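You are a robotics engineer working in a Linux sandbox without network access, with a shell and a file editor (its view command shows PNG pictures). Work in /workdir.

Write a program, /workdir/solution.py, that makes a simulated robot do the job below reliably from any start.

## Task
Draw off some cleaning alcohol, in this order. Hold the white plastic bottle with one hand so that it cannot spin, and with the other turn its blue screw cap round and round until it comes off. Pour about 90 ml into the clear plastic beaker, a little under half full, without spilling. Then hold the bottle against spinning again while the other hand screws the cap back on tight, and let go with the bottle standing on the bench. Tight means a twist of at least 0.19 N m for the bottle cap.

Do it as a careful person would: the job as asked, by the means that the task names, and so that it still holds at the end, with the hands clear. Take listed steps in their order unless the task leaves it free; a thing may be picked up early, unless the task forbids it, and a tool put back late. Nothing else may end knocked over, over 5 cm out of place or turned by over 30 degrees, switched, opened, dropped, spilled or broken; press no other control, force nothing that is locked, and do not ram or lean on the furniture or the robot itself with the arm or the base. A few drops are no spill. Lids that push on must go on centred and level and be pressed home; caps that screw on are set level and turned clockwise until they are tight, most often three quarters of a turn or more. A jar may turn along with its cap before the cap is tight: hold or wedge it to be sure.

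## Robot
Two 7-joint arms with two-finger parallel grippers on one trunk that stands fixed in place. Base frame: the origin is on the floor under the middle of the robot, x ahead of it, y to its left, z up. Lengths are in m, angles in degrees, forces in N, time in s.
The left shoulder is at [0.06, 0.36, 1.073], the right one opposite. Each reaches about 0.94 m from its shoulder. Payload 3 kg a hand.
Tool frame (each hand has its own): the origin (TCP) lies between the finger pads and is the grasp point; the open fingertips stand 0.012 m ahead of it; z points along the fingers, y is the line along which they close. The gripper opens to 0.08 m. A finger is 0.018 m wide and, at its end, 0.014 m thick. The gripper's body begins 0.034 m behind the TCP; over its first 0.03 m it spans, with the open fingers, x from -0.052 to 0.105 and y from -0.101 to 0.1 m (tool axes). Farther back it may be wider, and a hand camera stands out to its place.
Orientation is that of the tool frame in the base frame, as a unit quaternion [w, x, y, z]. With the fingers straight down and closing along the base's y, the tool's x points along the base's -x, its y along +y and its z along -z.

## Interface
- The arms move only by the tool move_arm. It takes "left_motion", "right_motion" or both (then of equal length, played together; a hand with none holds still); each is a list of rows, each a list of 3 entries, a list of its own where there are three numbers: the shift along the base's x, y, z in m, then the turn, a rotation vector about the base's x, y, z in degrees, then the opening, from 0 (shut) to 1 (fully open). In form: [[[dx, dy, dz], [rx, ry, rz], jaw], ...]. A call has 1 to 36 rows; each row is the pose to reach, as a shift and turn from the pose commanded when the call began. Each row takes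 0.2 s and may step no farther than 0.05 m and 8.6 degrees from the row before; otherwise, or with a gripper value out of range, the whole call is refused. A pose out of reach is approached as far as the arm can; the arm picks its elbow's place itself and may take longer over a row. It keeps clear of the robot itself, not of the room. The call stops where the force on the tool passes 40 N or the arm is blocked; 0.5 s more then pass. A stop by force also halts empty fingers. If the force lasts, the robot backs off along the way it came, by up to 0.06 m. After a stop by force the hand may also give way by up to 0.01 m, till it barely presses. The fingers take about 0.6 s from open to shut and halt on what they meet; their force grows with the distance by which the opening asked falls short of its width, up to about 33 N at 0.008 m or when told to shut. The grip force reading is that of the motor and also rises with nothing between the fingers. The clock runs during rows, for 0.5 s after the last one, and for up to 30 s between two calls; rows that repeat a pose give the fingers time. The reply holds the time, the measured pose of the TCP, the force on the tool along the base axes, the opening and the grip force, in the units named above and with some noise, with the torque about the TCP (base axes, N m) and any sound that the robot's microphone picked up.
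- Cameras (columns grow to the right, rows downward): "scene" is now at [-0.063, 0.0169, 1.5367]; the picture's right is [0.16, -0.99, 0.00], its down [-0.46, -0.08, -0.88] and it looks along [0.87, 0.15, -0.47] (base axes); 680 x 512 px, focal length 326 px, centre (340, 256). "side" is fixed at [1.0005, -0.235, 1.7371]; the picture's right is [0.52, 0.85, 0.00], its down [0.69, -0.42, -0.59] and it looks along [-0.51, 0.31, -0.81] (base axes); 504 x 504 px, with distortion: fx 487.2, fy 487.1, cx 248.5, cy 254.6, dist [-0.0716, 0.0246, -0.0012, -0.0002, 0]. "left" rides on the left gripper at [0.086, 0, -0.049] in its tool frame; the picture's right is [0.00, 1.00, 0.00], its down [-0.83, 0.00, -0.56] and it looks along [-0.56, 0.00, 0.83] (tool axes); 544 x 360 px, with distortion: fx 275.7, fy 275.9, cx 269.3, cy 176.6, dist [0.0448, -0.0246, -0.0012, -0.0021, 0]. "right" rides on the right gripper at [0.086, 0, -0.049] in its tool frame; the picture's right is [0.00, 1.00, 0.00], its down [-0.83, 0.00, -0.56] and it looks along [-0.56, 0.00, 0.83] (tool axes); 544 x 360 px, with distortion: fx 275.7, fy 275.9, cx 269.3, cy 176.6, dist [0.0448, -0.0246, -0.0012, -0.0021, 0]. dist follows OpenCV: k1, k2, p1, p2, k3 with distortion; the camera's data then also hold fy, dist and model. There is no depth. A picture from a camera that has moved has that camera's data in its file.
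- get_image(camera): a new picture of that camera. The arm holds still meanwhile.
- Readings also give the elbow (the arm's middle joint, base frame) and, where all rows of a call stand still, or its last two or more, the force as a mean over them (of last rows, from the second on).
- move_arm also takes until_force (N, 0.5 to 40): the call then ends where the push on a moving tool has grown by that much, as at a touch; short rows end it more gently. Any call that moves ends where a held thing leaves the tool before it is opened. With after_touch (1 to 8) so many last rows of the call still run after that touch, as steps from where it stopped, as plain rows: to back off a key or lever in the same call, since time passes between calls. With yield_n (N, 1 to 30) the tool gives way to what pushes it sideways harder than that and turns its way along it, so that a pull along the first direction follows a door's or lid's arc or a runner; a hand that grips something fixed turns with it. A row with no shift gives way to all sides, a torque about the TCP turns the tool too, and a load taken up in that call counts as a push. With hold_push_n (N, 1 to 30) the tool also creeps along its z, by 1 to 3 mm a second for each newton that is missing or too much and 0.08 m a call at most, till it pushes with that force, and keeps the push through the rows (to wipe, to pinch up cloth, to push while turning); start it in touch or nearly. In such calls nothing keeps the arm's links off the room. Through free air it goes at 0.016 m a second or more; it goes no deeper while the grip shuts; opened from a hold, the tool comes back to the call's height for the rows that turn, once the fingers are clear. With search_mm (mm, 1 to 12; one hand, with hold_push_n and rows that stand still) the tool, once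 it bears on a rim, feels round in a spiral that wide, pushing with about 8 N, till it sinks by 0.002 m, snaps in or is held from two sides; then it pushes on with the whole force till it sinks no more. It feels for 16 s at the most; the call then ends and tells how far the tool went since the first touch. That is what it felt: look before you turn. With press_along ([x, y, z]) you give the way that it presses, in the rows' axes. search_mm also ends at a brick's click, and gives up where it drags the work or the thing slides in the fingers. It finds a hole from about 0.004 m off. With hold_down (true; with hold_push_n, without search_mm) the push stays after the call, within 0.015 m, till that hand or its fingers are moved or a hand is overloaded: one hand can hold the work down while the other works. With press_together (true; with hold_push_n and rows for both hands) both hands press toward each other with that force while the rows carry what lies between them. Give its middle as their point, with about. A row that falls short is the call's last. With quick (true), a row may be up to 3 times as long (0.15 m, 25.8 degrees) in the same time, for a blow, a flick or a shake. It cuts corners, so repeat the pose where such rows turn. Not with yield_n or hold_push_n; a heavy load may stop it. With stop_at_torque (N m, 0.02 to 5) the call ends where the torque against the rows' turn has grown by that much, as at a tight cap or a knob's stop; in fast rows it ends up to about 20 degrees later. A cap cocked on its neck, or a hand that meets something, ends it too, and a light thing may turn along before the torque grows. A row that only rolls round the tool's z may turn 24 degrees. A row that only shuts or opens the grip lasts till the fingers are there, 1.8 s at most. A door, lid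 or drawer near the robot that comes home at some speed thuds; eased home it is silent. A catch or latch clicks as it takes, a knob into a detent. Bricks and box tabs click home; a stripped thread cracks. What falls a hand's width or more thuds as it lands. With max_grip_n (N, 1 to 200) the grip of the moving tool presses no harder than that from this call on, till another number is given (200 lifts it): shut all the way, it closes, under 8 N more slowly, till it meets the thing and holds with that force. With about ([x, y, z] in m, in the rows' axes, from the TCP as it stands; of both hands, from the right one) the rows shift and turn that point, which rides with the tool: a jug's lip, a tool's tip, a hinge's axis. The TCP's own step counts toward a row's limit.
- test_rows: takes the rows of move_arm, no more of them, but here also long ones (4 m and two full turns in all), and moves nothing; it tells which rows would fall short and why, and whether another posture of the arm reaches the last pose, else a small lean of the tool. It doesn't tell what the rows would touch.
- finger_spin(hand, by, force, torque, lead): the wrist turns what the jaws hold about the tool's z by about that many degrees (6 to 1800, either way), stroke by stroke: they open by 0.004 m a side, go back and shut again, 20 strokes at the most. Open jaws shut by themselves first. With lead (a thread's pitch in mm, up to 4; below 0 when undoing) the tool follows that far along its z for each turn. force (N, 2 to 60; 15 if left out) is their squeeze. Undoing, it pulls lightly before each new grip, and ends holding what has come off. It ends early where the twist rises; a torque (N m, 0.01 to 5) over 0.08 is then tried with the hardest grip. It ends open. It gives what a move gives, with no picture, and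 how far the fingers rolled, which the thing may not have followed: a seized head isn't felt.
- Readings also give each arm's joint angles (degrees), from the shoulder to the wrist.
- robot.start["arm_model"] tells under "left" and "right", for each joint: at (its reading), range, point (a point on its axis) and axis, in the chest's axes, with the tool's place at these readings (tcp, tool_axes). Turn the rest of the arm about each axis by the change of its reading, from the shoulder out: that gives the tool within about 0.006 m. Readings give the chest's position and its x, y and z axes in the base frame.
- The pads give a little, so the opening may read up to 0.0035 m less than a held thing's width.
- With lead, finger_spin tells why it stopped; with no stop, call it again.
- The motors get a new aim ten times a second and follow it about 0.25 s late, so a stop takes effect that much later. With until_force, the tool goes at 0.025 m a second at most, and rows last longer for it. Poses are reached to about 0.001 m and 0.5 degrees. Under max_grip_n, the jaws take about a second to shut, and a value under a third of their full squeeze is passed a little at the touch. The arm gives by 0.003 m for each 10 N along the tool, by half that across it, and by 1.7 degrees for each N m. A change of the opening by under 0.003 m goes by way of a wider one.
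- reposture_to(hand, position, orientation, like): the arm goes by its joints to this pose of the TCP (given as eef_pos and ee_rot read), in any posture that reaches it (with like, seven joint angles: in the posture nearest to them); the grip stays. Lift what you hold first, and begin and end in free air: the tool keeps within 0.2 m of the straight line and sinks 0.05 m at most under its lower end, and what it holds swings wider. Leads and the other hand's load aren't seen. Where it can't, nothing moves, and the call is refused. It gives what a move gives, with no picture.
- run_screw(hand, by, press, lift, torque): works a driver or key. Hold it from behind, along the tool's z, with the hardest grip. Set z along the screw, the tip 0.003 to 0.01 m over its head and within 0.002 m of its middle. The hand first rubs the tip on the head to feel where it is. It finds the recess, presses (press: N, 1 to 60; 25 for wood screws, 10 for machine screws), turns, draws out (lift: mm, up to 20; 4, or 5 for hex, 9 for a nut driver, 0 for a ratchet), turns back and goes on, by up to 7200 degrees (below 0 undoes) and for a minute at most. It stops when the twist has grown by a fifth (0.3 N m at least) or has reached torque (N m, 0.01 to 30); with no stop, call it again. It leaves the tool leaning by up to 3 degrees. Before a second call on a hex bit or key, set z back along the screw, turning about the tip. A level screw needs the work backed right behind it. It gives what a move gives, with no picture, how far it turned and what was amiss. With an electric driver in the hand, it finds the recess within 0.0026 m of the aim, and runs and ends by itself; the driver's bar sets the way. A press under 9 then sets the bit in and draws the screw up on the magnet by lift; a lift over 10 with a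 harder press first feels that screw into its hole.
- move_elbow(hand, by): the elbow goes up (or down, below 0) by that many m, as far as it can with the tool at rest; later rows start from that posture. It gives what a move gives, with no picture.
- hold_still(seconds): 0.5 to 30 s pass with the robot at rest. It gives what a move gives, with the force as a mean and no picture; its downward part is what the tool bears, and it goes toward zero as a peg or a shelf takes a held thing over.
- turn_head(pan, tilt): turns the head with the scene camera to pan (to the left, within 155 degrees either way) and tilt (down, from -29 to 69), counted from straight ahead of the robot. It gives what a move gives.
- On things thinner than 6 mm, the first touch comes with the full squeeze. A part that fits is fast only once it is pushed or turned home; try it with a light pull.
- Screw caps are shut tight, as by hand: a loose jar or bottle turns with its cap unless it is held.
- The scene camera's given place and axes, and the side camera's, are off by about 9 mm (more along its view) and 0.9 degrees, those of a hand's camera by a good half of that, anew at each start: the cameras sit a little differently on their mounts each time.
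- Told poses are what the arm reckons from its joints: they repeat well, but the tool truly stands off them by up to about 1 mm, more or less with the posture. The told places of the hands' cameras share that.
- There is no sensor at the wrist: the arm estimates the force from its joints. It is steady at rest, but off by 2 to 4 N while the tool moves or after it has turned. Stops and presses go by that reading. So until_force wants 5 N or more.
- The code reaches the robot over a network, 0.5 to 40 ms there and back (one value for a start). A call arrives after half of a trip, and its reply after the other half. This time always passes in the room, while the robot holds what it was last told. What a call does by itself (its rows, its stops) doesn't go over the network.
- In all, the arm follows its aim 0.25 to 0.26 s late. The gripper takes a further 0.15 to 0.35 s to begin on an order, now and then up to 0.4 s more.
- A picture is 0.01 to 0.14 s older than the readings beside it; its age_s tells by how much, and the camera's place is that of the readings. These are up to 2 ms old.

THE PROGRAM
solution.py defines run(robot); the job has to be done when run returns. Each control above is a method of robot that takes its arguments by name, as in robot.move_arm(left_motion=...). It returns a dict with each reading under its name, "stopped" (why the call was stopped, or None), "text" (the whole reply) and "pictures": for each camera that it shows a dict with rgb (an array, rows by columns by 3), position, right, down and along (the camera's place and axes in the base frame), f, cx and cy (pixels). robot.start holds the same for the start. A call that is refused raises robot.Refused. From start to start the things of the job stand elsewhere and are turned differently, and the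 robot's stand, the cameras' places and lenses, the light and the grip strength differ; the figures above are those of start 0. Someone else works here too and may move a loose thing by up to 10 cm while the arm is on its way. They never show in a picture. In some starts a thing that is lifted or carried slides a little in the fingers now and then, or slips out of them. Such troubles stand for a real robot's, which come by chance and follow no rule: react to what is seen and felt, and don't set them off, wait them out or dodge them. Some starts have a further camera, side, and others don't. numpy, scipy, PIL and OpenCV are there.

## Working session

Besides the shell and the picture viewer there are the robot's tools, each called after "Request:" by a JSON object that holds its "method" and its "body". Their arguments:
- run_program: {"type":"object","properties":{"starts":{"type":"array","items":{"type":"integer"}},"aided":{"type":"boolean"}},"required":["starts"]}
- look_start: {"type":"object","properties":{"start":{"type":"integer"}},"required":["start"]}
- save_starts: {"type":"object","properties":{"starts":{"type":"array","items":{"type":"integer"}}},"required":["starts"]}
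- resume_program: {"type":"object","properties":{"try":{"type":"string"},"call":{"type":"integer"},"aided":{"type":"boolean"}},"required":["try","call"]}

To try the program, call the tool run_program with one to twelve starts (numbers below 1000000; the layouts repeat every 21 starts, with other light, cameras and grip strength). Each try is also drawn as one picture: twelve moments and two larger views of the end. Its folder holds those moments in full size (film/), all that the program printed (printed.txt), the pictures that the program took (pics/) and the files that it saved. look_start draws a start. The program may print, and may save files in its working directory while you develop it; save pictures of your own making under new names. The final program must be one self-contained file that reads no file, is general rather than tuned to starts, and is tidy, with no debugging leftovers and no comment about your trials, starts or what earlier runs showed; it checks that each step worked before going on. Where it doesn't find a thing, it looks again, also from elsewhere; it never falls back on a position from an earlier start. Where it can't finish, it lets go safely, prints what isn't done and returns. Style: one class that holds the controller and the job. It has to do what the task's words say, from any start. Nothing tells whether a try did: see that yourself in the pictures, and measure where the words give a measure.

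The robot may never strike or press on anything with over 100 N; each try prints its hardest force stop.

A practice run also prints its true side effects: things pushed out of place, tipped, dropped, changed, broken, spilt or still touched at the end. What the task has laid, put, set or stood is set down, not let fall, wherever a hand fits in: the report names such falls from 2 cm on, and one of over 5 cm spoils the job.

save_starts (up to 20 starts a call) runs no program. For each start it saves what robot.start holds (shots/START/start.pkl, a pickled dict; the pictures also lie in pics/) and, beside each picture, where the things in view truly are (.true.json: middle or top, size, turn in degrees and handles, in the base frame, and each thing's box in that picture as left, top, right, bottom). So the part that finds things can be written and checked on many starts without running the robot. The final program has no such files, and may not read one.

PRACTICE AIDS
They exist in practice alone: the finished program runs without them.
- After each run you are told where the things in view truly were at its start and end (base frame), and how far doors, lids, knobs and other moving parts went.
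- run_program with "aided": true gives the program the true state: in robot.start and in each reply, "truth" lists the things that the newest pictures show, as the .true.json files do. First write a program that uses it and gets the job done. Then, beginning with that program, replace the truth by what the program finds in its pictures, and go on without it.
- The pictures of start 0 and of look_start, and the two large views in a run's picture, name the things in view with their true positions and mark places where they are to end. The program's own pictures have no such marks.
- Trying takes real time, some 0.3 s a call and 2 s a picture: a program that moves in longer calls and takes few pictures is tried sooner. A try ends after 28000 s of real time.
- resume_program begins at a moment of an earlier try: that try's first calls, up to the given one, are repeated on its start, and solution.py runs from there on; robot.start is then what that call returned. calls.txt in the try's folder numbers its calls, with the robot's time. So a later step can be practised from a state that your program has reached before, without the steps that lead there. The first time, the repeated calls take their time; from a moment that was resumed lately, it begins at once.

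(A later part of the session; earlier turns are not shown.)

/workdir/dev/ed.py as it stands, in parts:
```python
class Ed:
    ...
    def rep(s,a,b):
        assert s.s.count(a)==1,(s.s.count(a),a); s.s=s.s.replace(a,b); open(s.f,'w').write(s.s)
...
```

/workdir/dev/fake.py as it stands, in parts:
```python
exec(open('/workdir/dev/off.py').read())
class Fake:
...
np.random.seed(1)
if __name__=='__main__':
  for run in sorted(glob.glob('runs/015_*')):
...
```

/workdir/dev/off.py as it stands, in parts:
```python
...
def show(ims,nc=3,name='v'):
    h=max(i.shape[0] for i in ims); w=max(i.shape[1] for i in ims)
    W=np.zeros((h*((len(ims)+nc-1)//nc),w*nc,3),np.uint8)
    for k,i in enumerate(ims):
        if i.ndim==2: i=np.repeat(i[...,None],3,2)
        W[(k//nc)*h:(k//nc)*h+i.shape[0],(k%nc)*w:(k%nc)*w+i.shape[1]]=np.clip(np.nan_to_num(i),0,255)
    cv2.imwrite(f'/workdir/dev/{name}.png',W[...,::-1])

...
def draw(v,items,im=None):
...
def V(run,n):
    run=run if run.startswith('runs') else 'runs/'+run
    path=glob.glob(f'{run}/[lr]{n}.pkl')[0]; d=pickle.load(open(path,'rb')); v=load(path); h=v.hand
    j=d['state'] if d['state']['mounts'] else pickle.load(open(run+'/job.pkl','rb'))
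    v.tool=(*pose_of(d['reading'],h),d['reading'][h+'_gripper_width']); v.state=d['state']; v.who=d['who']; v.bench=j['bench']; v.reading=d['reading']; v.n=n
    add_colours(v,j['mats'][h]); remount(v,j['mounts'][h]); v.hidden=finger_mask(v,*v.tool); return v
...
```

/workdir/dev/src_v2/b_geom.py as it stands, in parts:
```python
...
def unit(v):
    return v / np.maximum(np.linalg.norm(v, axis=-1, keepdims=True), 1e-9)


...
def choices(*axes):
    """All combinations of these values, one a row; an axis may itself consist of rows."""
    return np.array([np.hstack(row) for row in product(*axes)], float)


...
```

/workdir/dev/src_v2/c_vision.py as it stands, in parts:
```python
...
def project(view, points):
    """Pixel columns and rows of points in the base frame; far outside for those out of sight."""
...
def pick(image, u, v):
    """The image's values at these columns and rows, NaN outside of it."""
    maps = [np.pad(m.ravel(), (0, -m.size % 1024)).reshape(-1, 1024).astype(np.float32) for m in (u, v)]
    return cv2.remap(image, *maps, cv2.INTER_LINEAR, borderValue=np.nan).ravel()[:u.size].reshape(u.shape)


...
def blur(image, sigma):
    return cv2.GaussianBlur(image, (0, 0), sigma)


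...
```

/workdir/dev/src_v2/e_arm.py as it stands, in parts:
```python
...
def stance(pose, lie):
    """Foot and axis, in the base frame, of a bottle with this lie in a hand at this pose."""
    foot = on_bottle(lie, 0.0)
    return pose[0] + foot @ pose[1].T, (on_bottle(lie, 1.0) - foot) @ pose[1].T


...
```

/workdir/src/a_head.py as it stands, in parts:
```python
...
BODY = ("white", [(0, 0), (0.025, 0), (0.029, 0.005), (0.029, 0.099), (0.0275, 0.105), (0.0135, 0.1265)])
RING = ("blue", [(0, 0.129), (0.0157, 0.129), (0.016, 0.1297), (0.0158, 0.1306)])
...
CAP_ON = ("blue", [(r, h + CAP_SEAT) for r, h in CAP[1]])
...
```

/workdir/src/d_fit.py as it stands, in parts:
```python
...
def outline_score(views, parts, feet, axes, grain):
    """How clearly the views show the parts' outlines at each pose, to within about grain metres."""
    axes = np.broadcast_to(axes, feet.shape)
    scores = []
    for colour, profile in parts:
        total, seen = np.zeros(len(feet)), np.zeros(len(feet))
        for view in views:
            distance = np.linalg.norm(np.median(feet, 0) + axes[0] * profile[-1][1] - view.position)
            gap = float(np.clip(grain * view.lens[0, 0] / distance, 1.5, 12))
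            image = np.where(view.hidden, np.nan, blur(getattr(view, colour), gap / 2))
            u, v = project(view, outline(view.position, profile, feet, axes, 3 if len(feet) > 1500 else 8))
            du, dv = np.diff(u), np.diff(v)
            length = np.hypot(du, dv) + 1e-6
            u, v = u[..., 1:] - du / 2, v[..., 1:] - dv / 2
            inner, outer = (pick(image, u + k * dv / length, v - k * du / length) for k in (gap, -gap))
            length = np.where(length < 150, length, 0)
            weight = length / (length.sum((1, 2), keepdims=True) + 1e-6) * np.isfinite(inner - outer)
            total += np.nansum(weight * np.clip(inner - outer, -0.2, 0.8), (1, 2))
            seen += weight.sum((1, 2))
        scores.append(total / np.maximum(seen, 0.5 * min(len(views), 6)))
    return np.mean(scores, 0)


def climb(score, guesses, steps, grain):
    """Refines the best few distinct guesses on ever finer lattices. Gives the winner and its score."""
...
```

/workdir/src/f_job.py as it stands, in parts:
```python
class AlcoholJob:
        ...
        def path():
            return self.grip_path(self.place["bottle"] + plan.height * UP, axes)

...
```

Request:
{"method": "run_program", "body": {"starts": [110,113,114,115,116,117,118,119,120,121,122,123]}}

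```text
start 110: the program ran to its end; ended at 681 s after 392 calls; force stops 0; side effects: none; picture: runs/026_start110/film.png
truly, at the start (base frame, m): isopropanol bottle middle [0.834, 0.127, 0.976], turned -130.0 degrees; plastic beaker middle [0.661, 0.078, 0.942], turned -33.0 degrees; parts scale tare button middle [0.712, -0.305, 0.921], slid to -0.0 (shut 0.0, open 0.002); parts scale middle [0.798, -0.25, 0.911], turned -90.0 degrees; bottle cap middle [0.834, 0.127, 1.045], turned -130.0 degrees
truly, at the end (base frame, m): isopropanol bottle middle [0.685, 0.209, 0.976], turned -114.0 degrees; plastic beaker middle [0.661, 0.078, 0.942], turned -33.0 degrees; bottle cap middle [0.692, 0.375, 0.91], turned -30.0 degrees; parts scale tare button middle [0.712, -0.305, 0.921], slid to -0.0 (shut 0.0, open 0.002)
truly, parts that move: parts scale tare button slides from 0 (shut) to 2 (open) mm: -0 at the start, -0 to -0 on the way, -0 at the end; left rework bench drawer slides from 0 (shut) to 415 (open) mm: 0 at the start, 0 to 0 on the way, 0 at the end
Setback: the bottle has slid in the fingers
Setback: the bottle has slid in the fingers
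Setback: the bottle has slid in the fingers
Setback: found no way to set the bottle down
Setback: the bottle has slid in the fingers
Setback: the bottle is no longer seen where it was
Setback: the bottle has slid in the fingers
Setback: the left hand didn't get there (stopped in row 26 (left hand): the held thing left the tool; the commanded pose is now the measured one)
Not done: screwing the cap back on tight

start 113: the program ran to its end; ended at 437 s after 245 calls; force stops 0; side effects: none; picture: runs/026_start113/film.png
truly, at the start (base frame, m): isopropanol bottle middle [0.855, 0.182, 0.976], turned 58.0 degrees; plastic beaker middle [0.726, 0.107, 0.942], turned -161.0 degrees; parts scale tare button middle [0.712, -0.305, 0.921], slid to -0.0 (shut 0.0, open 0.002); bottle cap middle [0.855, 0.182, 1.045], turned 58.0 degrees; parts scale middle [0.798, -0.25, 0.911], turned -90.0 degrees
truly, at the end (base frame, m): isopropanol bottle middle [0.68, 0.227, 0.976], turned 58.0 degrees; plastic beaker middle [0.726, 0.107, 0.942], turned -161.0 degrees; bottle cap middle [0.68, 0.227, 1.046], turned -147.0 degrees
truly, parts that move: parts scale tare button slides from 0 (shut) to 2 (open) mm: -0 at the start, -0 to -0 on the way, -0 at the end; left rework bench drawer slides from 0 (shut) to 415 (open) mm: 0 at the start, 0 to 0 on the way, 0 at the end
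Done: about 89 ml are in the beaker and the cap is tight.

start 114: the program ran to its end; ended at 461 s after 248 calls; force stops 0; side effects: none; picture: runs/026_start114/film.png
truly, at the start (base frame, m): isopropanol bottle middle [0.78, -0.095, 0.976], turned 65.0 degrees; plastic beaker middle [0.885, -0.022, 0.942], turned 14.0 degrees; bottle cap middle [0.78, -0.095, 1.045], turned 65.0 degrees; parts scale tare button middle [0.712, -0.355, 0.921], slid to -0.0 (shut 0.0, open 0.002); parts scale middle [0.798, -0.3, 0.911], turned -90.0 degrees; safety goggles middle [0.998, 0.3, 0.939], turned -70.0 degrees; brass spacer middle [0.821, -0.5, 0.906], turned 15.0 degrees
truly, at the end (base frame, m): isopropanol bottle middle [0.682, -0.024, 0.976], turned 65.0 degrees; plastic beaker middle [0.885, -0.022, 0.942], turned 14.0 degrees; parts scale tare button middle [0.712, -0.355, 0.921], slid to -0.0 (shut 0.0, open 0.002)
truly, parts that move: parts scale tare button slides from 0 (shut) to 2 (open) mm: -0 at the start, -0 to -0 on the way, -0 at the end; left rework bench drawer slides from 0 (shut) to 415 (open) mm: 0 at the start, 0 to 0 on the way, 0 at the end; right rework bench drawer slides from 0 (shut) to 415 (open) mm: 0 at the start, 0 to 0 on the way, 0 at the end
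Done: about 90 ml are in the beaker and the cap is tight.

start 115: the program ran to its end; ended at 825 s after 497 calls; force stops 0; side effects: none; picture: runs/026_start115/film.png
truly, at the start (base frame, m): isopropanol bottle middle [0.831, 0.019, 0.976], turned 49.0 degrees; plastic beaker middle [0.781, -0.1, 0.942], turned 123.0 degrees; bottle cap middle [0.831, 0.019, 1.045], turned 49.0 degrees; parts scale tare button middle [0.762, -0.305, 0.921], slid to -0.0 (shut 0.0, open 0.002)
truly, at the end (base frame, m): isopropanol bottle middle [0.73, 0.068, 0.976], turned 47.0 degrees; plastic beaker middle [0.781, -0.1, 0.942], turned 123.0 degrees
truly, parts that move: parts scale tare button slides from 0 (shut) to 2 (open) mm: -0 at the start, -0 to -0 on the way, -0 at the end; left rework bench drawer slides from 0 (shut) to 415 (open) mm: 0 at the start, 0 to 0 on the way, 0 at the end; right rework bench drawer slides from 0 (shut) to 415 (open) mm: 0 at the start, 0 to 0 on the way, 0 at the end
Setback: the bottle has slid in the fingers
Setback: the bottle has slid in the fingers
Setback: the bottle has slid in the fingers
Setback: the left hand didn't get there (stopped in row 16 (left hand): the held thing left the tool; the commanded pose is now the measured one)
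Done: about 95 ml are in the beaker and the cap is tight.

start 116: the program ran to its end; ended at 539 s after 310 calls; force stops 0; side effects: none; picture: runs/026_start116/film.png
truly, at the start (base frame, m): isopropanol bottle middle [0.859, -0.056, 0.976], turned 147.0 degrees; plastic beaker middle [0.734, 0.038, 0.942], turned 136.0 degrees; parts scale tare button middle [0.662, -0.255, 0.921], slid to -0.0 (shut 0.0, open 0.002); parts scale middle [0.748, -0.2, 0.911], turned -90.0 degrees; brass spacer middle [0.771, -0.4, 0.906], turned 15.0 degrees; brass spacer middle [0.737, -0.465, 0.906], turned 62.0 degrees; bottle cap middle [0.859, -0.056, 1.045], turned 147.0 degrees; brass spacer middle [0.822, -0.432, 0.906], turned 109.0 degrees
truly, at the end (base frame, m): isopropanol bottle middle [0.628, -0.027, 0.976], turned 159.0 degrees; plastic beaker middle [0.734, 0.038, 0.942], turned 136.0 degrees; parts scale tare button middle [0.662, -0.255, 0.921], slid to -0.0 (shut 0.0, open 0.002)
truly, parts that move: parts scale tare button slides from 0 (shut) to 2 (open) mm: -0 at the start, -0 to -0 on the way, -0 at the end; left rework bench drawer slides from 0 (shut) to 415 (open) mm: 0 at the start, 0 to 0 on the way, 0 at the end; right rework bench drawer slides from 0 (shut) to 415 (open) mm: 0 at the start, 0 to 0 on the way, 0 at the end
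Setback: the bottle has slid in the fingers
Setback: the bottle is no longer seen where it was
Done: about 93 ml are in the beaker and the cap is tight.

start 117: the program ran to its end; ended at 457 s after 247 calls; force stops 0; side effects: none; picture: runs/026_start117/film.png
truly, at the start (base frame, m): isopropanol bottle middle [0.657, 0.022, 0.976], turned -172.0 degrees; plastic beaker middle [0.634, -0.181, 0.942], turned -112.0 degrees; bottle cap middle [0.657, 0.022, 1.045], turned -172.0 degrees
truly, at the end (base frame, m): isopropanol bottle middle [0.648, 0.031, 0.976], turned -162.0 degrees; plastic beaker middle [0.634, -0.181, 0.942], turned -113.0 degrees; parts scale tare button middle [0.712, -0.305, 0.921], slid to -0.0 (shut 0.0, open 0.002)
truly, parts that move: left rework bench drawer slides from 0 (shut) to 415 (open) mm: 0 at the start, 0 to 0 on the way, 0 at the end; parts scale tare button slides from 0 (shut) to 2 (open) mm: -0 at the start, -0 to -0 on the way, -0 at the end; right rework bench drawer slides from 0 (shut) to 415 (open) mm: 0 at the start, 0 to 0 on the way, 0 at the end
Setback: the bottle is no longer seen where it was
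Done: about 94 ml are in the beaker and the cap is tight.

start 118: the program ran to its end; ended at 401 s after 216 calls; force stops 0; side effects: none; picture: runs/026_start118/film.png
truly, at the start (base frame, m): isopropanol bottle middle [0.715, -0.032, 0.976], turned -116.0 degrees; plastic beaker middle [0.746, 0.117, 0.942], turned -105.0 degrees; bottle cap middle [0.715, -0.032, 1.045], turned -116.0 degrees; parts scale tare button middle [0.712, -0.305, 0.921], slid to -0.0 (shut 0.0, open 0.002); parts scale middle [0.798, -0.25, 0.911], turned -90.0 degrees
truly, at the end (base frame, m): isopropanol bottle middle [0.718, -0.033, 0.976], turned -108.0 degrees; plastic beaker middle [0.746, 0.117, 0.942], turned -105.0 degrees; parts scale tare button middle [0.712, -0.305, 0.921], slid to -0.0 (shut 0.0, open 0.002)
truly, parts that move: parts scale tare button slides from 0 (shut) to 2 (open) mm: -0 at the start, -0 to -0 on the way, -0 at the end; left rework bench drawer slides from 0 (shut) to 415 (open) mm: 0 at the start, 0 to 0 on the way, 0 at the end; right rework bench drawer slides from 0 (shut) to 415 (open) mm: 0 at the start, 0 to 0 on the way, 0 at the end
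Done: about 87 ml are in the beaker and the cap is tight.

start 119: the program ran to its end; ended at 527 s after 281 calls; force stops 0; side effects: none; picture: runs/026_start119/film.png
truly, at the start (base frame, m): isopropanol bottle middle [0.664, 0.297, 0.976], turned -141.0 degrees; plastic beaker middle [0.797, -0.107, 0.942], turned -139.0 degrees; bottle cap middle [0.664, 0.297, 1.045], turned -141.0 degrees; parts scale tare button middle [0.662, -0.305, 0.921], slid to -0.0 (shut 0.0, open 0.002); parts scale middle [0.748, -0.25, 0.911], turned -90.0 degrees
truly, at the end (base frame, m): isopropanol bottle middle [0.666, 0.298, 0.976], turned -142.0 degrees; plastic beaker middle [0.797, -0.107, 0.942], turned -139.0 degrees; bottle cap middle [0.666, 0.298, 1.046], turned -159.0 degrees; parts scale tare button middle [0.662, -0.305, 0.921], slid to -0.0 (shut 0.0, open 0.002)
truly, parts that move: parts scale tare button slides from 0 (shut) to 2 (open) mm: -0 at the start, -0 to -0 on the way, -0 at the end; left rework bench drawer slides from 0 (shut) to 415 (open) mm: 0 at the start, 0 to 0 on the way, 0 at the end
Setback: it found no way there; nothing moved
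Done: about 93 ml are in the beaker and the cap is tight.

start 120: the program ran to its end; ended at 425 s after 236 calls; force stops 0; side effects: none; picture: runs/026_start120/film.png
truly, at the start (base frame, m): isopropanol bottle middle [0.629, 0.296, 0.976], turned -132.0 degrees; plastic beaker middle [0.835, -0.03, 0.942], turned 6.0 degrees; bottle cap middle [0.629, 0.296, 1.045], turned -132.0 degrees
truly, at the end (base frame, m): isopropanol bottle middle [0.631, 0.296, 0.976], turned -133.0 degrees; plastic beaker middle [0.835, -0.03, 0.942], turned 6.0 degrees; bottle cap middle [0.631, 0.296, 1.046], turned 10.0 degrees
truly, parts that move: left rework bench drawer slides from 0 (shut) to 415 (open) mm: 0 at the start, 0 to 0 on the way, 0 at the end; parts scale tare button slides from 0 (shut) to 2 (open) mm: -0 at the start, -0 to -0 on the way, -0 at the end; right rework bench drawer slides from 0 (shut) to 415 (open) mm: 0 at the start, 0 to 0 on the way, 0 at the end
Done: about 92 ml are in the beaker and the cap is tight.

start 121: the program ran to its end; ended at 456 s after 253 calls; force stops 0; side effects: none; picture: runs/026_start121/film.png
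truly, at the start (base frame, m): isopropanol bottle middle [0.776, -0.051, 0.976], turned -49.0 degrees; plastic beaker middle [0.955, -0.205, 0.942], turned -179.0 degrees; parts scale tare button middle [0.662, -0.305, 0.921], slid to -0.0 (shut 0.0, open 0.002); bottle cap middle [0.776, -0.051, 1.045], turned -49.0 degrees; parts scale middle [0.748, -0.25, 0.911], turned -90.0 degrees
truly, at the end (base frame, m): isopropanol bottle middle [0.653, 0.001, 0.976], turned -47.0 degrees; plastic beaker middle [0.955, -0.205, 0.942], turned -179.0 degrees; parts scale tare button middle [0.662, -0.305, 0.921], slid to -0.0 (shut 0.0, open 0.002)
truly, parts that move: parts scale tare button slides from 0 (shut) to 2 (open) mm: -0 at the start, -0 to -0 on the way, -0 at the end; left rework bench drawer slides from 0 (shut) to 415 (open) mm: 0 at the start, 0 to 0 on the way, 0 at the end; right rework bench drawer slides from 0 (shut) to 415 (open) mm: 0 at the start, 0 to 0 on the way, 0 at the end
Done: about 89 ml are in the beaker and the cap is tight.

start 122: the program ran to its end; ended at 806 s after 464 calls; force stops 0; side effects: none; picture: runs/026_start122/film.png
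truly, at the start (base frame, m): isopropanol bottle middle [0.878, 0.113, 0.976], turned -80.0 degrees; plastic beaker middle [0.768, -0.042, 0.942], turned 98.0 degrees; parts scale tare button middle [0.762, -0.305, 0.921], slid to -0.0 (shut 0.0, open 0.002)
truly, at the end (base frame, m): isopropanol bottle middle [0.727, 0.15, 0.976], turned -75.0 degrees; plastic beaker middle [0.768, -0.042, 0.942], turned 98.0 degrees; bottle cap middle [0.727, 0.15, 1.046], turned -65.0 degrees
truly, parts that move: parts scale tare button slides from 0 (shut) to 2 (open) mm: -0 at the start, -0 to -0 on the way, -0 at the end; left rework bench drawer slides from 0 (shut) to 415 (open) mm: 0 at the start, 0 to 0 on the way, 0 at the end
Setback: the bottle has slid in the fingers
Setback: the bottle has slid in the fingers
Setback: the cap has slid in the fingers
Done: about 92 ml are in the beaker and the cap is tight.

start 123: the program ran to its end; ended at 461 s after 266 calls; force stops 0; side effects: none; picture: runs/026_start123/film.png
truly, at the start (base frame, m): isopropanol bottle middle [0.792, 0.237, 0.976], turned 49.0 degrees; plastic beaker middle [0.79, -0.065, 0.942], turned -11.0 degrees; bottle cap middle [0.792, 0.237, 1.045], turned 49.0 degrees; parts scale tare button middle [0.712, -0.305, 0.921], slid to -0.0 (shut 0.0, open 0.002)
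truly, at the end (base frame, m): isopropanol bottle middle [0.705, 0.181, 0.976], turned 64.0 degrees; plastic beaker middle [0.79, -0.065, 0.942], turned -11.0 degrees; bottle cap middle [0.705, 0.181, 1.046], turned -132.0 degrees
truly, parts that move: parts scale tare button slides from 0 (shut) to 2 (open) mm: -0 at the start, -0 to -0 on the way, -0 at the end; left rework bench drawer slides from 0 (shut) to 415 (open) mm: 0 at the start, 0 to 0 on the way, 0 at the end
Done: about 93 ml are in the beaker and the cap is tight.
```

```bash
cd /workdir; for r in 110 115 116 122; do echo == $r; awk '/^  #/{n=$1; if($2=="pic") w=$4} /^in hand/{sub(/picture<look<see_in_hand</,"",w); sub(/check_grip/,"",w); printf "%s %s %s%s%s %s %s; ", n, w, $3" ",$4" ",$5,$6,$7} /^SETBACK/{print "\n" $0} /^take/{print "\ntake",$5,$13} /^tilt/{printf "T%s ",$2}' runs/026_start$r/log.txt | sed -E 's/\[ +/[/g; s/ +/ /g; s/\] (-?[0-9.]+) 0\.[0-9]+;/] \1;/g' | grep -v '^$' | cut -c1-900; done
```

```text
== 110
take 'left', 0.085,
#40 take_bottle [45.1 0. -0.6] 0.0; #43 [44.9 -0.1 -1. ] 0.9; #45 [45.1 -0.1 -0.8] 1.0; #47 [44.8 0.2 -0.5] 0.9; 
take 'right', 0.062,
#71 take_bottle [67.6 0.9 3. ] 0.0; #99 [65.6 -0.3 1.1] 1.8; #102 [65.3 0. 1.8] 2.8; #105 [65.5 -1.2 2.3] 1.5; #108 [63.8 -2.1 2.6] 6.9; #111 [65.9 -0.8 -0.5] 2.2; #115 [66.4 -1.4 -0.2] 0.9; #120 [65.1 -0.2 2.2] 3.0; T79.5 #124 [66.6 -1.2 -0.4] 1.8; T82.0 #128 [65.3 -1.4 0.2] 3.7; T84.5 #132 [65.9 -1.5 -0.2] 3.4; T87.0 #136 [66.4 -0.9 0.4] 0.7; T89.0104 #140 [66.3 -1.3 -0.6] 1.3; T89.5574 #145 [61.5 -2.1 2.5] 26.9; 
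SETBACK the bottle has slid in the fingers
#158 [65.8 -0.3 0.9] 0.9; 
SETBACK the bottle has slid in the fingers
#160 [61.7 -1.9 4.8] 11.4; 
SETBACK the bottle has slid in the fingers
#162 [61.9 -2. 4.5] 10.9; 
SETBACK found no way to set the bottle down
#164 [64.5 -1.5 1.7] 5.3; #166 [66.1 -0.5 1.2] 1.0; 
SETBACK the bottle has slid in the fingers
#168 [66.2 -0.4 1.2] 0.8; #170 [67.6 -1.4 -0.9] -2.6; #172 [64.6 -0.5 -1. ] 7.7; #174 [65.7 -0.1 1.2] 1.1; #176 [65.8 0. 0.8] 1.5; 
SETBACK the bottle is no longer seen where it was
take 'left', 0.062,
#230 take_bottle [67.1 0.5 -0.8] 0.0; #234 [49.7 0.3 -0.4] 0.7; 
SETBACK the bottle has slid in the fingers
#237 [49.7 0.4 -0.3] 0.6; #239 [49.5 0.1 -0.6] 0.6; #241 [48.8 0.2 -0.6] 1.2; 
take 'left', 0.062,
#296 take_bottle [68.5 -0.2 0.7] 0.0; #300 [67.9 -0.1 0.6] 1.2; #303 [67.8 -0.2 0.7] 1.4; #307 [67.4 -0.7 0.9] 1.6; #310 [67.9 -0.3 0.8] 1.5; #313 [67.9 0.6 1. ] 1.6; #323 [67.6 -0.3 1. ] 1.4; #325 [67.8 -0.1 0.7] 1.4; #328 [67.7 -0.2 1.2] 1.5; 
take 'right', 0.062,
#354 take_bottle [67.6 1.6 1.8] 0.0; #377 pick_up_cap [0.7 -1.2 18.6] -90.0; 
SETBACK the left hand didn't get there (stopped in row 26 (left hand): the held thing left the tool; the commanded pose is now the measured one)
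== 115
take 'left', 0.085,
#37 take_bottle [45.1 -0.1 -0.6] 0.0; #40 [45.3 0.2 -1.1] 1.0; #42 [45.2 0.3 -1. ] 1.1; #44 [45.3 -0. -0.6] 1.1; 
take 'right', 0.062,
#69 take_bottle [68.3 0.6 0.7] 0.0; #100 [68. 0.5 1.2] 1.2; #103 [67.8 0.4 1. ] 1.2; #106 [68.1 0.5 0.9] 1.2; #109 [67.8 0.2 0.8] 1.3; #112 [64.1 0.6 1.8] 1.4; #115 [64.2 0.8 1.6] 1.3; #118 [64.1 0.7 1.7] 1.6; #124 [64.4 0.3 1.4] 1.2; T79.5 #128 [64.5 0. 1.4] 1.7; T82.0 #132 [64.8 0.4 1.1] 0.6; T84.5 #136 [63.5 0.3 2.8] 3.0; T87.0 #141 [64.4 0.3 1.6] 1.1; T89.0499 #146 [55.3 0.4 10. ] 15.1; 
SETBACK the bottle has slid in the fingers
#161 [64.4 0.9 2. ] 1.2; 
SETBACK the bottle has slid in the fingers
#163 [64.4 0.8 1.9] 1.2; #166 [64.1 0.6 1.5] 1.3; #168 [63.9 0.7 1.8] 1.2; #170 [64.1 0.8 1.7] 1.2; #172 [64.2 0.4 1.8] 1.3; 
take 'left', 0.062,
#221 take_bottle [68.6 -0. 0.5] 0.0; #225 [67.8 -0.1 1. ] 1.5; #228 [49.4 -0.7 -3.2] 4.9; 
SETBACK the bottle has slid in the fingers
#231 [49.4 -0.7 -3.4] 4.6; #233 [49.3 -0.2 -3.7] 4.7; #235 [49.6 -0.4 -3.5] 4.8; 
take 'left', 0.062,
#283 take_bottle [68.1 0.4 -0.6] 0.0; #287 [67.8 0.1 -0.4] 1.4; #290 [67.9 -0.2 -0.5] 1.5; #293 [67.6 -0.2 -0.2] 1.2; #296 [67.9 -0. -0.3] 1.5; #300 [67.5 0.6 0.3] 1.7; #305 [67.5 0.6 0.4] 1.7; T87.0716 #309 [67.7 0.8 0.7] 2.5; T88.1723 #314 [68. 0.7 0.7] 1.6; T89.1939 #318 [67.9 0.7 0.2] 1.6; T90.176 #322 [67.8 0.7 0.5] 1.8; T90.9208 #326 [68.1 0.6 0.3] 1.7; T91.3208 #331 [67.9 0.7 0.5] 1.4; #343 [67.7 -0.4 -0.6] 1.1; #345 [67.7 -0.4 -0.4] 1.0; #348 [68. -0.3 -0.4] 1.3; #350 [67.8 -0. 0. ] 1.4; 
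take 'right', 0.062,
#375 take_bottle [68.5 -0.6 1.6] 0.0; #396 pick_up_cap [-0.2 -0.3 17.8] -90.0; 
SETBACK the left hand didn't get there (stopped in row 16 (left hand): the held thing left the tool; the commanded pose is now the measured one)
take 'right', 0.062,
#448 take_bottle [68.2 0.8 -0.8] 0.0; #469 pick_up_cap [1.1 -0.3 17.8] -90.0; #473 set_cap_on [1.5 0.1 18. ]; 
== 116
take 'right', 0.085,
#38 take_bottle [43.5 0.9 0.2] 0.0; #40 [32.2 3.7 -1.1] -5.8; #42 [21.3 3.8 -0.5] -8.9; 
SETBACK the bottle has slid in the fingers
#44 [16.2 3.5 2.6] -11.9; #46 [21.2 3.8 -0.2] -10.8; #49 [17.2 3.4 2.4] -13.6; 
SETBACK the bottle is no longer seen where it was
take 'right', 0.085,
#99 take_bottle [44.2 1.1 0.6] 0.0; #101 [44.1 1.1 0.4] 0.9; #103 [43.9 1. 0.3] 0.8; #105 [43.9 1. 0.5] 0.7; #108 [44. 1.1 0.3] 0.8; 
take 'right', 0.062,
#132 take_bottle [65.7 1.9 1.2] 0.0; #166 [65.9 1.5 0.9] 0.7; #169 [66. 1.4 1.1] 1.3; #173 [65.9 1.6 1.2] 0.9; #177 [65.6 1.7 1.3] 1.6; #184 [65.6 1.6 1.1] 0.6; T79.5 #188 [66.1 1.6 0.7] -0.3; T82.0 #193 [65.6 1.6 1.3] 1.6; T84.5 #197 [65.6 1.5 1.1] 0.6; T87.0 #201 [65.7 1.5 1.1] 0.7; T89.5 #205 [65.7 1.6 1.3] 0.7; T90.6403 #209 [65.8 1.7 1.1] 0.5; T91.1478 #213 [65.9 1.3 0.5] 0.2; T91.5478 #217 [65.8 1.4 1.4] 0.8; T91.9478 #221 [66.3 1.6 1. ] 0.5; #233 [65.5 1.5 1.3] 1.2; #235 [65.6 1.7 1.4] 1.4; #237 [65.3 1.3 1.6] 1.5; 
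take 'right', 0.062,
#261 take_bottle [67.6 0.6 2.7] 0.0; #283 pick_up_cap [-0.2 -0.2 19.4] -90.0; #287 set_cap_on [-0.4 -0.2 20.5] -90.3; 
== 122
take 'left', 0.085,
#40 take_bottle [45.7 2.2 -0.7] 0.0; #42 [45.8 2. -0.7] 0.4; #44 [46. 1.7 -0.8] -0.3; #46 [46. 1.4 -0.8] -0.3; 
take 'right', 0.062,
#72 take_bottle [69.6 1.3 -0. ] 0.0; #102 [69.2 0.8 0.1] 1.5; #105 [69.3 1.1 0.1] 1.5; #108 [69.4 0.8 0.2] 1.5; #111 [69.7 0.9 0.1] 1.6; #114 [69.9 0.9 0.2] 1.0; #117 [69. 0.9 0.4] 1.8; #121 [69.2 0.9 0.2] 1.8; #127 [69. 0.5 -0.3] 1.2; T79.5 #132 [69.6 0.7 -0.2] 0.7; T82.0 #137 [69.5 0.6 -0.4] 0.2; T84.5 #141 [70.2 0.8 -0.6] -0.3; T87.0 #145 [65.5 1. 3.7] 6.9; T89.4059 #149 [67.8 0.6 2.1] 3.5; T90.5461 #153 [60.4 1.3 8.7] 15.0; 
SETBACK the bottle has slid in the fingers
#166 [69.5 0.5 0.3] 1.2; 
SETBACK the bottle has slid in the fingers
#168 [69.6 0.7 0.3] 1.2; #170 [69.6 0.7 0.2] 1.4; #172 [69.4 0.8 0.2] 1.6; #174 [69.3 0.8 0.3] 1.8; #176 [69.2 1.1 0.2] 1.6; 
take 'left', 0.062,
#227 take_bottle [69.2 2.3 -0.3] 0.0; #231 [67.9 1.7 0.8] 1.5; #234 [68.3 1.9 0.2] 1.6; #237 [68.4 1.4 0.1] 1.3; #241 [68.6 1.7 -0.1] 1.3; #244 [68.6 1.8 0.2] 1.4; #247 [69. 2.2 0.9] 1.6; #253 [69.5 1.8 0.4] 1.4; T88.0141 #257 [70. 1.8 0.4] 1.7; T88.5216 #262 [69.9 1.9 -0.3] 1.2; T89.0291 #267 [70.2 1.5 0.2] 1.3; T89.5366 #271 [70. 1.7 -0. ] 1.1; T89.965 #275 [70. 1.8 0.2] 1.6; T90.365 #279 [69.8 1.9 0.3] 1.4; T90.765 #283 [70. 1.9 -0.1] 1.2; #296 [68.5 1.4 0.2] 1.4; #298 [68.6 1.4 0. ] 1.6; #300 [68.5 1.4 -0.1] 1.3; #303 [68.7 1.3 0.3] 1.2; 
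take 'right', 0.062,
#329 take_bottle [70.6 -0.5 0.3] 0.0; #351 pick_up_cap [-0.3 1. 18.7] -90.0; #355 set_cap_on [-2. 1.2 17.7] -80.8; 
SETBACK the cap has slid in the fingers
take 'right', 0.062,
#415 take_bottle [70.3 0.9 -0. ] 0.0; #437 pick_up_cap [-0. 0. 19.1] -90.0; #440 set_cap_on [1.4 -0. 18.4] -91.9; 
```

```bash
cd /workdir && cat > dev/t2.py <<'E'
exec(open('/workdir/dev/off.py').read())
import re
def logged(run,n):
    L=open(f'runs/{run}/log.txt').read().split('\n')
    k=[i for i,l in enumerate(L) if l.startswith(f'  #{n} ')][0]
    x=[float(t) for t in re.findall(r'-?[\d.]+',L[k+1])]; return np.r_[np.array(x[:3])/1000,np.radians(x[3])],x[4]
if __name__=='__main__':
  ims=[]
  for a in sys.argv[1:]:
    r,n=a.split(':'); run=sorted(glob.glob(f'runs/*_start{r}'))[-1][5:]; v=V(run,int(n)); lie,s=logged(run,n)
    im=draw(v,[((BODY,RING)+((CAP_ON,) if v.state['capped'] else ()),*stance(v.tool[:2],lie))]); cv2.putText(im,f'{a} {s}',(3,20),0,.6,(255,255,0)); ims.append(im)
  show(ims,3)
E
python dev/t2.py 110:108 110:145 110:160 115:146 115:228 122:153 116:38 116:42 116:49
```

```text
(no output)
```

View /workdir/dev/v.png

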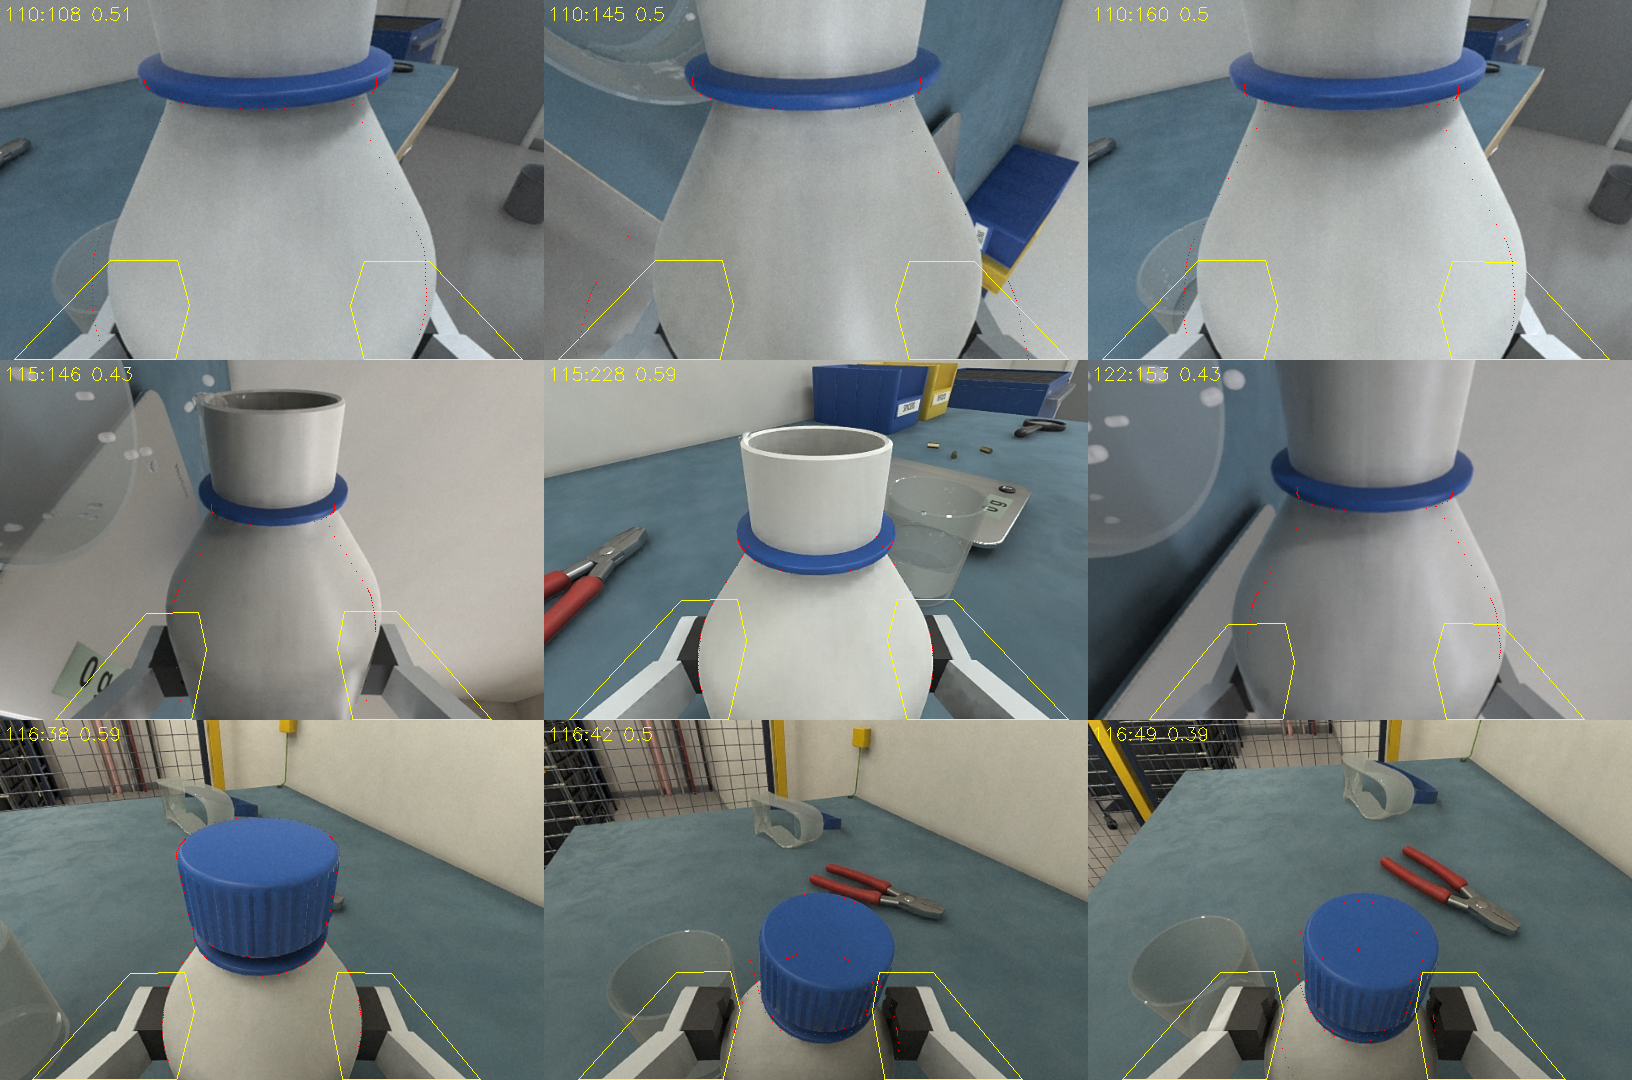

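```bash
cd /workdir && cat > dev/t3.py <<'E'
__name__='x'
exec(open('/workdir/dev/t2.py').read())
ims=[]
def circ(v,foot,ax,r,h):
    a=np.radians(np.arange(0,360,3))[:,None]; e=unit(np.cross(ax,[.3,.5,.2])); return project(v,foot+h*ax+r*(np.cos(a)*e+np.sin(a)*np.cross(ax,e)))
for a in ('115:228','115:221','110:296','116:132'):
    r,n=a.split(':'); run='026_start'+r; v=V(run,int(n)); lie,s=logged(run,n)
    parts=(BODY,RING)+((CAP_ON,) if v.state['capped'] else ())
    v.hidden[:]=False
    lie,s=climb(lambda l,g:outline_score([v],parts,*stance(v.tool[:2],l),g),lie[None],[.003,.001,.003,.06],.003); print(lie*[1e3,1e3,1e3,57.3],s)
    im=cv2.resize(v.rgb,None,fx=2,fy=2,interpolation=cv2.INTER_CUBIC); f,ax=stance(v.tool[:2],lie)
    for (rr,h),c in (((.0157,.129),(255,0,0)),((.0158,.1306),(255,255,0)),((.013,.1306),(0,255,0)),((.013,.148),(0,255,0))):
        for u,w in zip(*circ(v,f,ax,rr,h)): cv2.circle(im,(int(2*u+1),int(2*w+1)),1,c,-1)
    ims.append(im[:480,200:900])
show(ims,2)
E
python dev/t3.py
```

```text
[49.499 -0.7   -3.394  4.723] 0.5899852688441192
[68.037 -0.321  1.063  1.42 ] 0.6073790207508171
[68.028 -0.2    1.172  1.32 ] 0.6242244346095951
[66.234  2.18   0.666 -0.898] 0.5527499142309181
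```

View /workdir/dev/v.png

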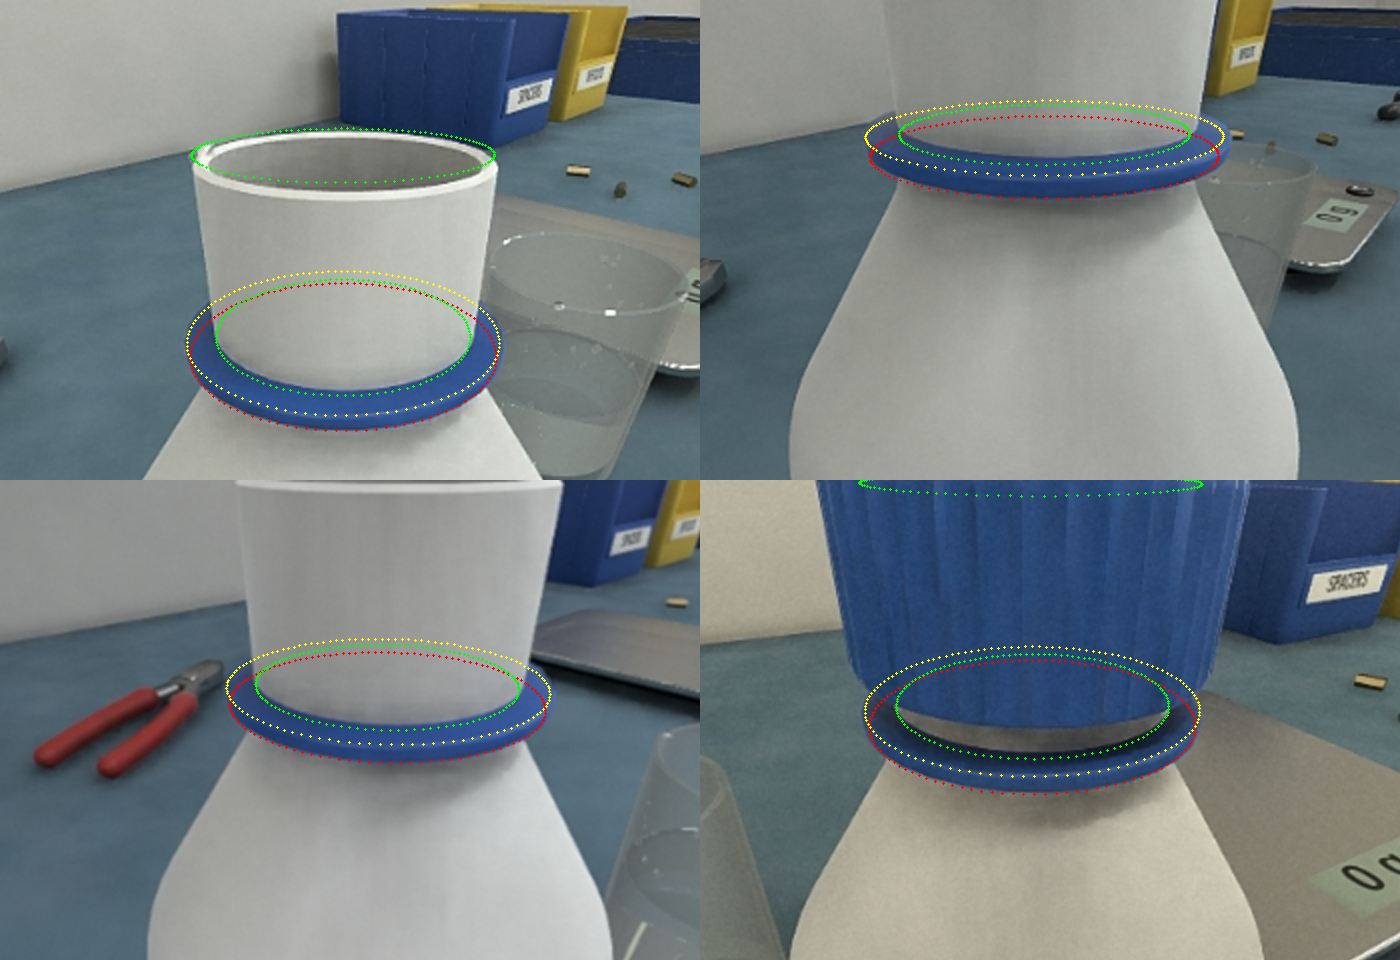

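```bash
cd /workdir && cat > dev/p.py <<'E'
import sys; sys.path.insert(0,'/workdir/dev')
from ed import Ed
e=Ed('c_vision.py')
e.rep('''    return cv2.remap(image, *maps, cv2.INTER_LINEAR, borderValue=np.nan).ravel()[:u.size].reshape(u.shape)''',
'''    values = cv2.remap(image, *maps, cv2.INTER_LINEAR, borderValue=np.nan)
    return values.reshape(maps[0].size, -1)[:u.size].reshape(u.shape + image.shape[2:])''')
e=Ed('d_fit.py')
e.rep('''            image = np.where(view.hidden, np.nan, blur(getattr(view, colour), gap / 2))
''','''            image = blur(getattr(view, colour), gap / 2)
            image[view.hidden] = np.nan
''')
e.rep('''            length = np.where(length < 150, length, 0)
            weight = length / (length.sum((1, 2), keepdims=True) + 1e-6) * np.isfinite(inner - outer)
            total += np.nansum(weight * np.clip(inner - outer, -0.2, 0.8), (1, 2))
''','''            step = np.clip(inner - outer, -0.2, 0.8) if image.ndim == 2 else 1 - 0.3 / (0.3 + np.linalg.norm(inner - outer, axis=-1))
            length = np.where(length < 150, length, 0)
            weight = length / (length.sum((1, 2), keepdims=True) + 1e-6) * np.isfinite(step)
            total += np.nansum(weight * step, (1, 2))
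''')
E
python dev/p.py; cat > dev/t3.py <<'E'
__name__='x'
exec(open('/workdir/dev/t2.py').read())
EB=('log',BODY[1]); NECK=('log',[(0,.131),(.0133,.131),(.0133,.1465)])
TIPS=('log',[(.0157,.129),(.016,.1297),(.0159,.1306),(.015,.131)]); TB=('blue',TIPS[1]); ER=('log',RING[1])
var={'old':(BODY,RING),'a':(EB,RING,NECK),'b':(EB,RING,NECK,TIPS),'c':(EB,RING,NECK,TB),'d':(EB,RING,TIPS)}
slides = choices(np.arange(-0.054, 0.0091, 0.003), [0], np.arange(-0.018, 0.0331, 0.003), np.arange(-4, 5) * 0.09)
sets={'110':[99,108,120,145,160,164,170,172,230,234],'115':[100,112,136,146,161,228],'122':[102,141,145,149,153]}
for r,ns in sets.items():
  run='026_start'+r
  for n in ns:
    v=V(run,n); v.hidden[:]=False; out=[]
    for k in sys.argv[1:]:
        t=time.time()
        lie,s=climb(lambda l,g:outline_score([v],var[k],*stance(v.tool[:2],l),g),v.state['grip'].first_seen+slides,[.003,.001,.003,.06],.003)
        out.append('%s %5.1f %4.1f %4.1f %5.1f %.2f |'%(k,*lie*[1e3,1e3,1e3,57.3],s))
    print(r,n,*out,round(time.time()-t,1))
E
python dev/t3.py a b c d
```

```text
110 99 a  66.0 -1.5  1.7   1.2 0.70 | b  65.7 -1.9  0.4   4.0 0.68 | c  65.6 -1.8  0.2   4.7 0.71 | d  65.3 -0.3  2.0   3.6 0.66 | 0.7
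110 108 a  65.1 -1.7  0.5   5.1 0.68 | b  65.0 -1.8  0.5   5.8 0.65 | c  65.6 -1.8  0.6   3.3 0.64 | d  66.0 -1.1 -0.5   2.3 0.67 | 0.6
110 120 a  65.5 -1.7  0.3   4.1 0.70 | b  66.9 -1.5  1.0  -2.0 0.68 | c  65.7 -1.7  0.6   3.2 0.71 | d  65.9 -1.4 -0.2   3.0 0.66 | 0.5
110 145 a  65.0 -1.6  0.2   4.3 0.70 | b  65.2 -1.6  0.1   3.8 0.69 | c  65.5 -1.6  0.2   2.4 0.71 | d  65.7 -1.3 -0.4   2.4 0.67 | 0.5
110 160 a  65.0 -1.2  0.7   5.2 0.68 | b  66.7 -1.1  0.1  -0.4 0.66 | c  65.7 -1.3  0.2   3.0 0.64 | d  66.2 -0.9 -0.0   1.1 0.67 | 0.6
110 164 a  65.0 -1.1  0.6   5.3 0.68 | b  66.5 -0.9 -0.3   0.4 0.67 | c  65.9 -1.0  0.1   2.6 0.64 | d  66.1 -0.8 -0.1   1.4 0.68 | 0.6
110 170 a  65.3 -0.9  0.8   4.3 0.68 | b  66.1 -0.8  0.4   1.6 0.66 | c  66.4 -0.8 -0.2   0.9 0.62 | d  66.2 -0.6  0.1   1.0 0.66 | 0.6
110 172 a  65.6 -0.6  0.7   2.0 0.70 | b  65.9 -1.1 -0.1   2.0 0.68 | c  65.9 -1.2 -0.2   2.3 0.71 | d  65.9 -1.0 -0.5   2.4 0.70 | 0.7
110 230 a  66.7  0.4 -0.5   1.4 0.73 | b  66.8  0.5 -1.1   2.5 0.68 | c  67.1  0.4 -0.9   0.9 0.66 | d  66.8  0.5 -1.1   2.4 0.67 | 0.5
110 234 a  49.4  0.4 -0.3   1.0 0.75 | b  49.6  0.4 -0.4   0.9 0.66 | c  49.7  0.4 -0.5   0.8 0.62 | d  51.3  0.4 -1.1  -2.9 0.68 | 0.6
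115 100 a  68.0  0.5  1.3   1.2 0.73 | b  68.3  0.5  0.9   0.9 0.67 | c  68.4  0.5  0.9   0.7 0.66 | d  68.3  0.5  0.9   0.9 0.68 | 0.6
115 112 a  64.1  0.6  1.9   1.5 0.74 | b  64.2  0.6  1.7   1.5 0.67 | c  64.4  0.5  1.4   1.1 0.65 | d  64.1  0.6  1.5   1.9 0.65 | 0.5
115 136 a  64.1  0.2  2.2   2.2 0.69 | b  64.3  0.2  2.1   2.1 0.67 | c  64.5  0.2  2.0   1.1 0.62 | d  64.5  0.2  1.9   1.2 0.67 | 0.5
115 146 a  63.8  0.5  2.2   1.5 0.69 | b  64.0  0.5  1.9   1.8 0.67 | c  64.1  0.4  2.0   1.2 0.62 | d  64.2  0.4  1.9   1.1 0.66 | 0.6
115 161 a  64.4  0.9  2.1   1.1 0.74 | b  64.6  0.9  1.9   1.0 0.67 | c  64.7  0.9  1.7   0.7 0.65 | d  64.6  0.9  1.7   1.0 0.66 | 0.5
115 228 a  49.6 -0.6 -3.4   4.8 0.74 | b  49.7 -0.6 -3.4   4.8 0.65 | c  49.8 -0.6 -3.6   4.7 0.64 | d  49.7 -0.7 -3.5   4.6 0.62 | 0.6
122 102 a  69.4  0.9 -0.0   1.1 0.71 | b  69.5  0.9 -0.2   0.9 0.64 | c  69.5  0.9 -0.4   1.6 0.67 | d  69.0  0.9 -0.1   2.3 0.66 | 0.5
122 141 a  69.1  0.9  0.1   2.2 0.64 | b  69.5  0.8 -0.0   1.2 0.66 | c  69.5  0.8 -0.1   1.4 0.62 | d  69.5  0.7 -0.1   1.1 0.67 | 0.6
122 145 a  69.1  0.4  0.1   1.7 0.63 | b  69.4  0.4 -0.1   1.2 0.65 | c  69.3  0.4 -0.1   1.3 0.60 | d  69.4  0.4 -0.2   1.2 0.66 | 0.6
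122 149 a  69.3  0.2  0.4   1.7 0.64 | b  69.5  0.2  0.3   1.3 0.66 | c  69.0  0.2 -0.2   4.5 0.64 | d  69.6  0.1  0.1   1.2 0.66 | 0.7
122 153 a  69.1  0.3  0.1   1.7 0.64 | b  69.4  0.2 -0.3   1.2 0.66 | c  69.3  0.3 -0.4   1.9 0.62 | d  69.4  0.2 -0.3   1.2 0.68 | 0.7
```

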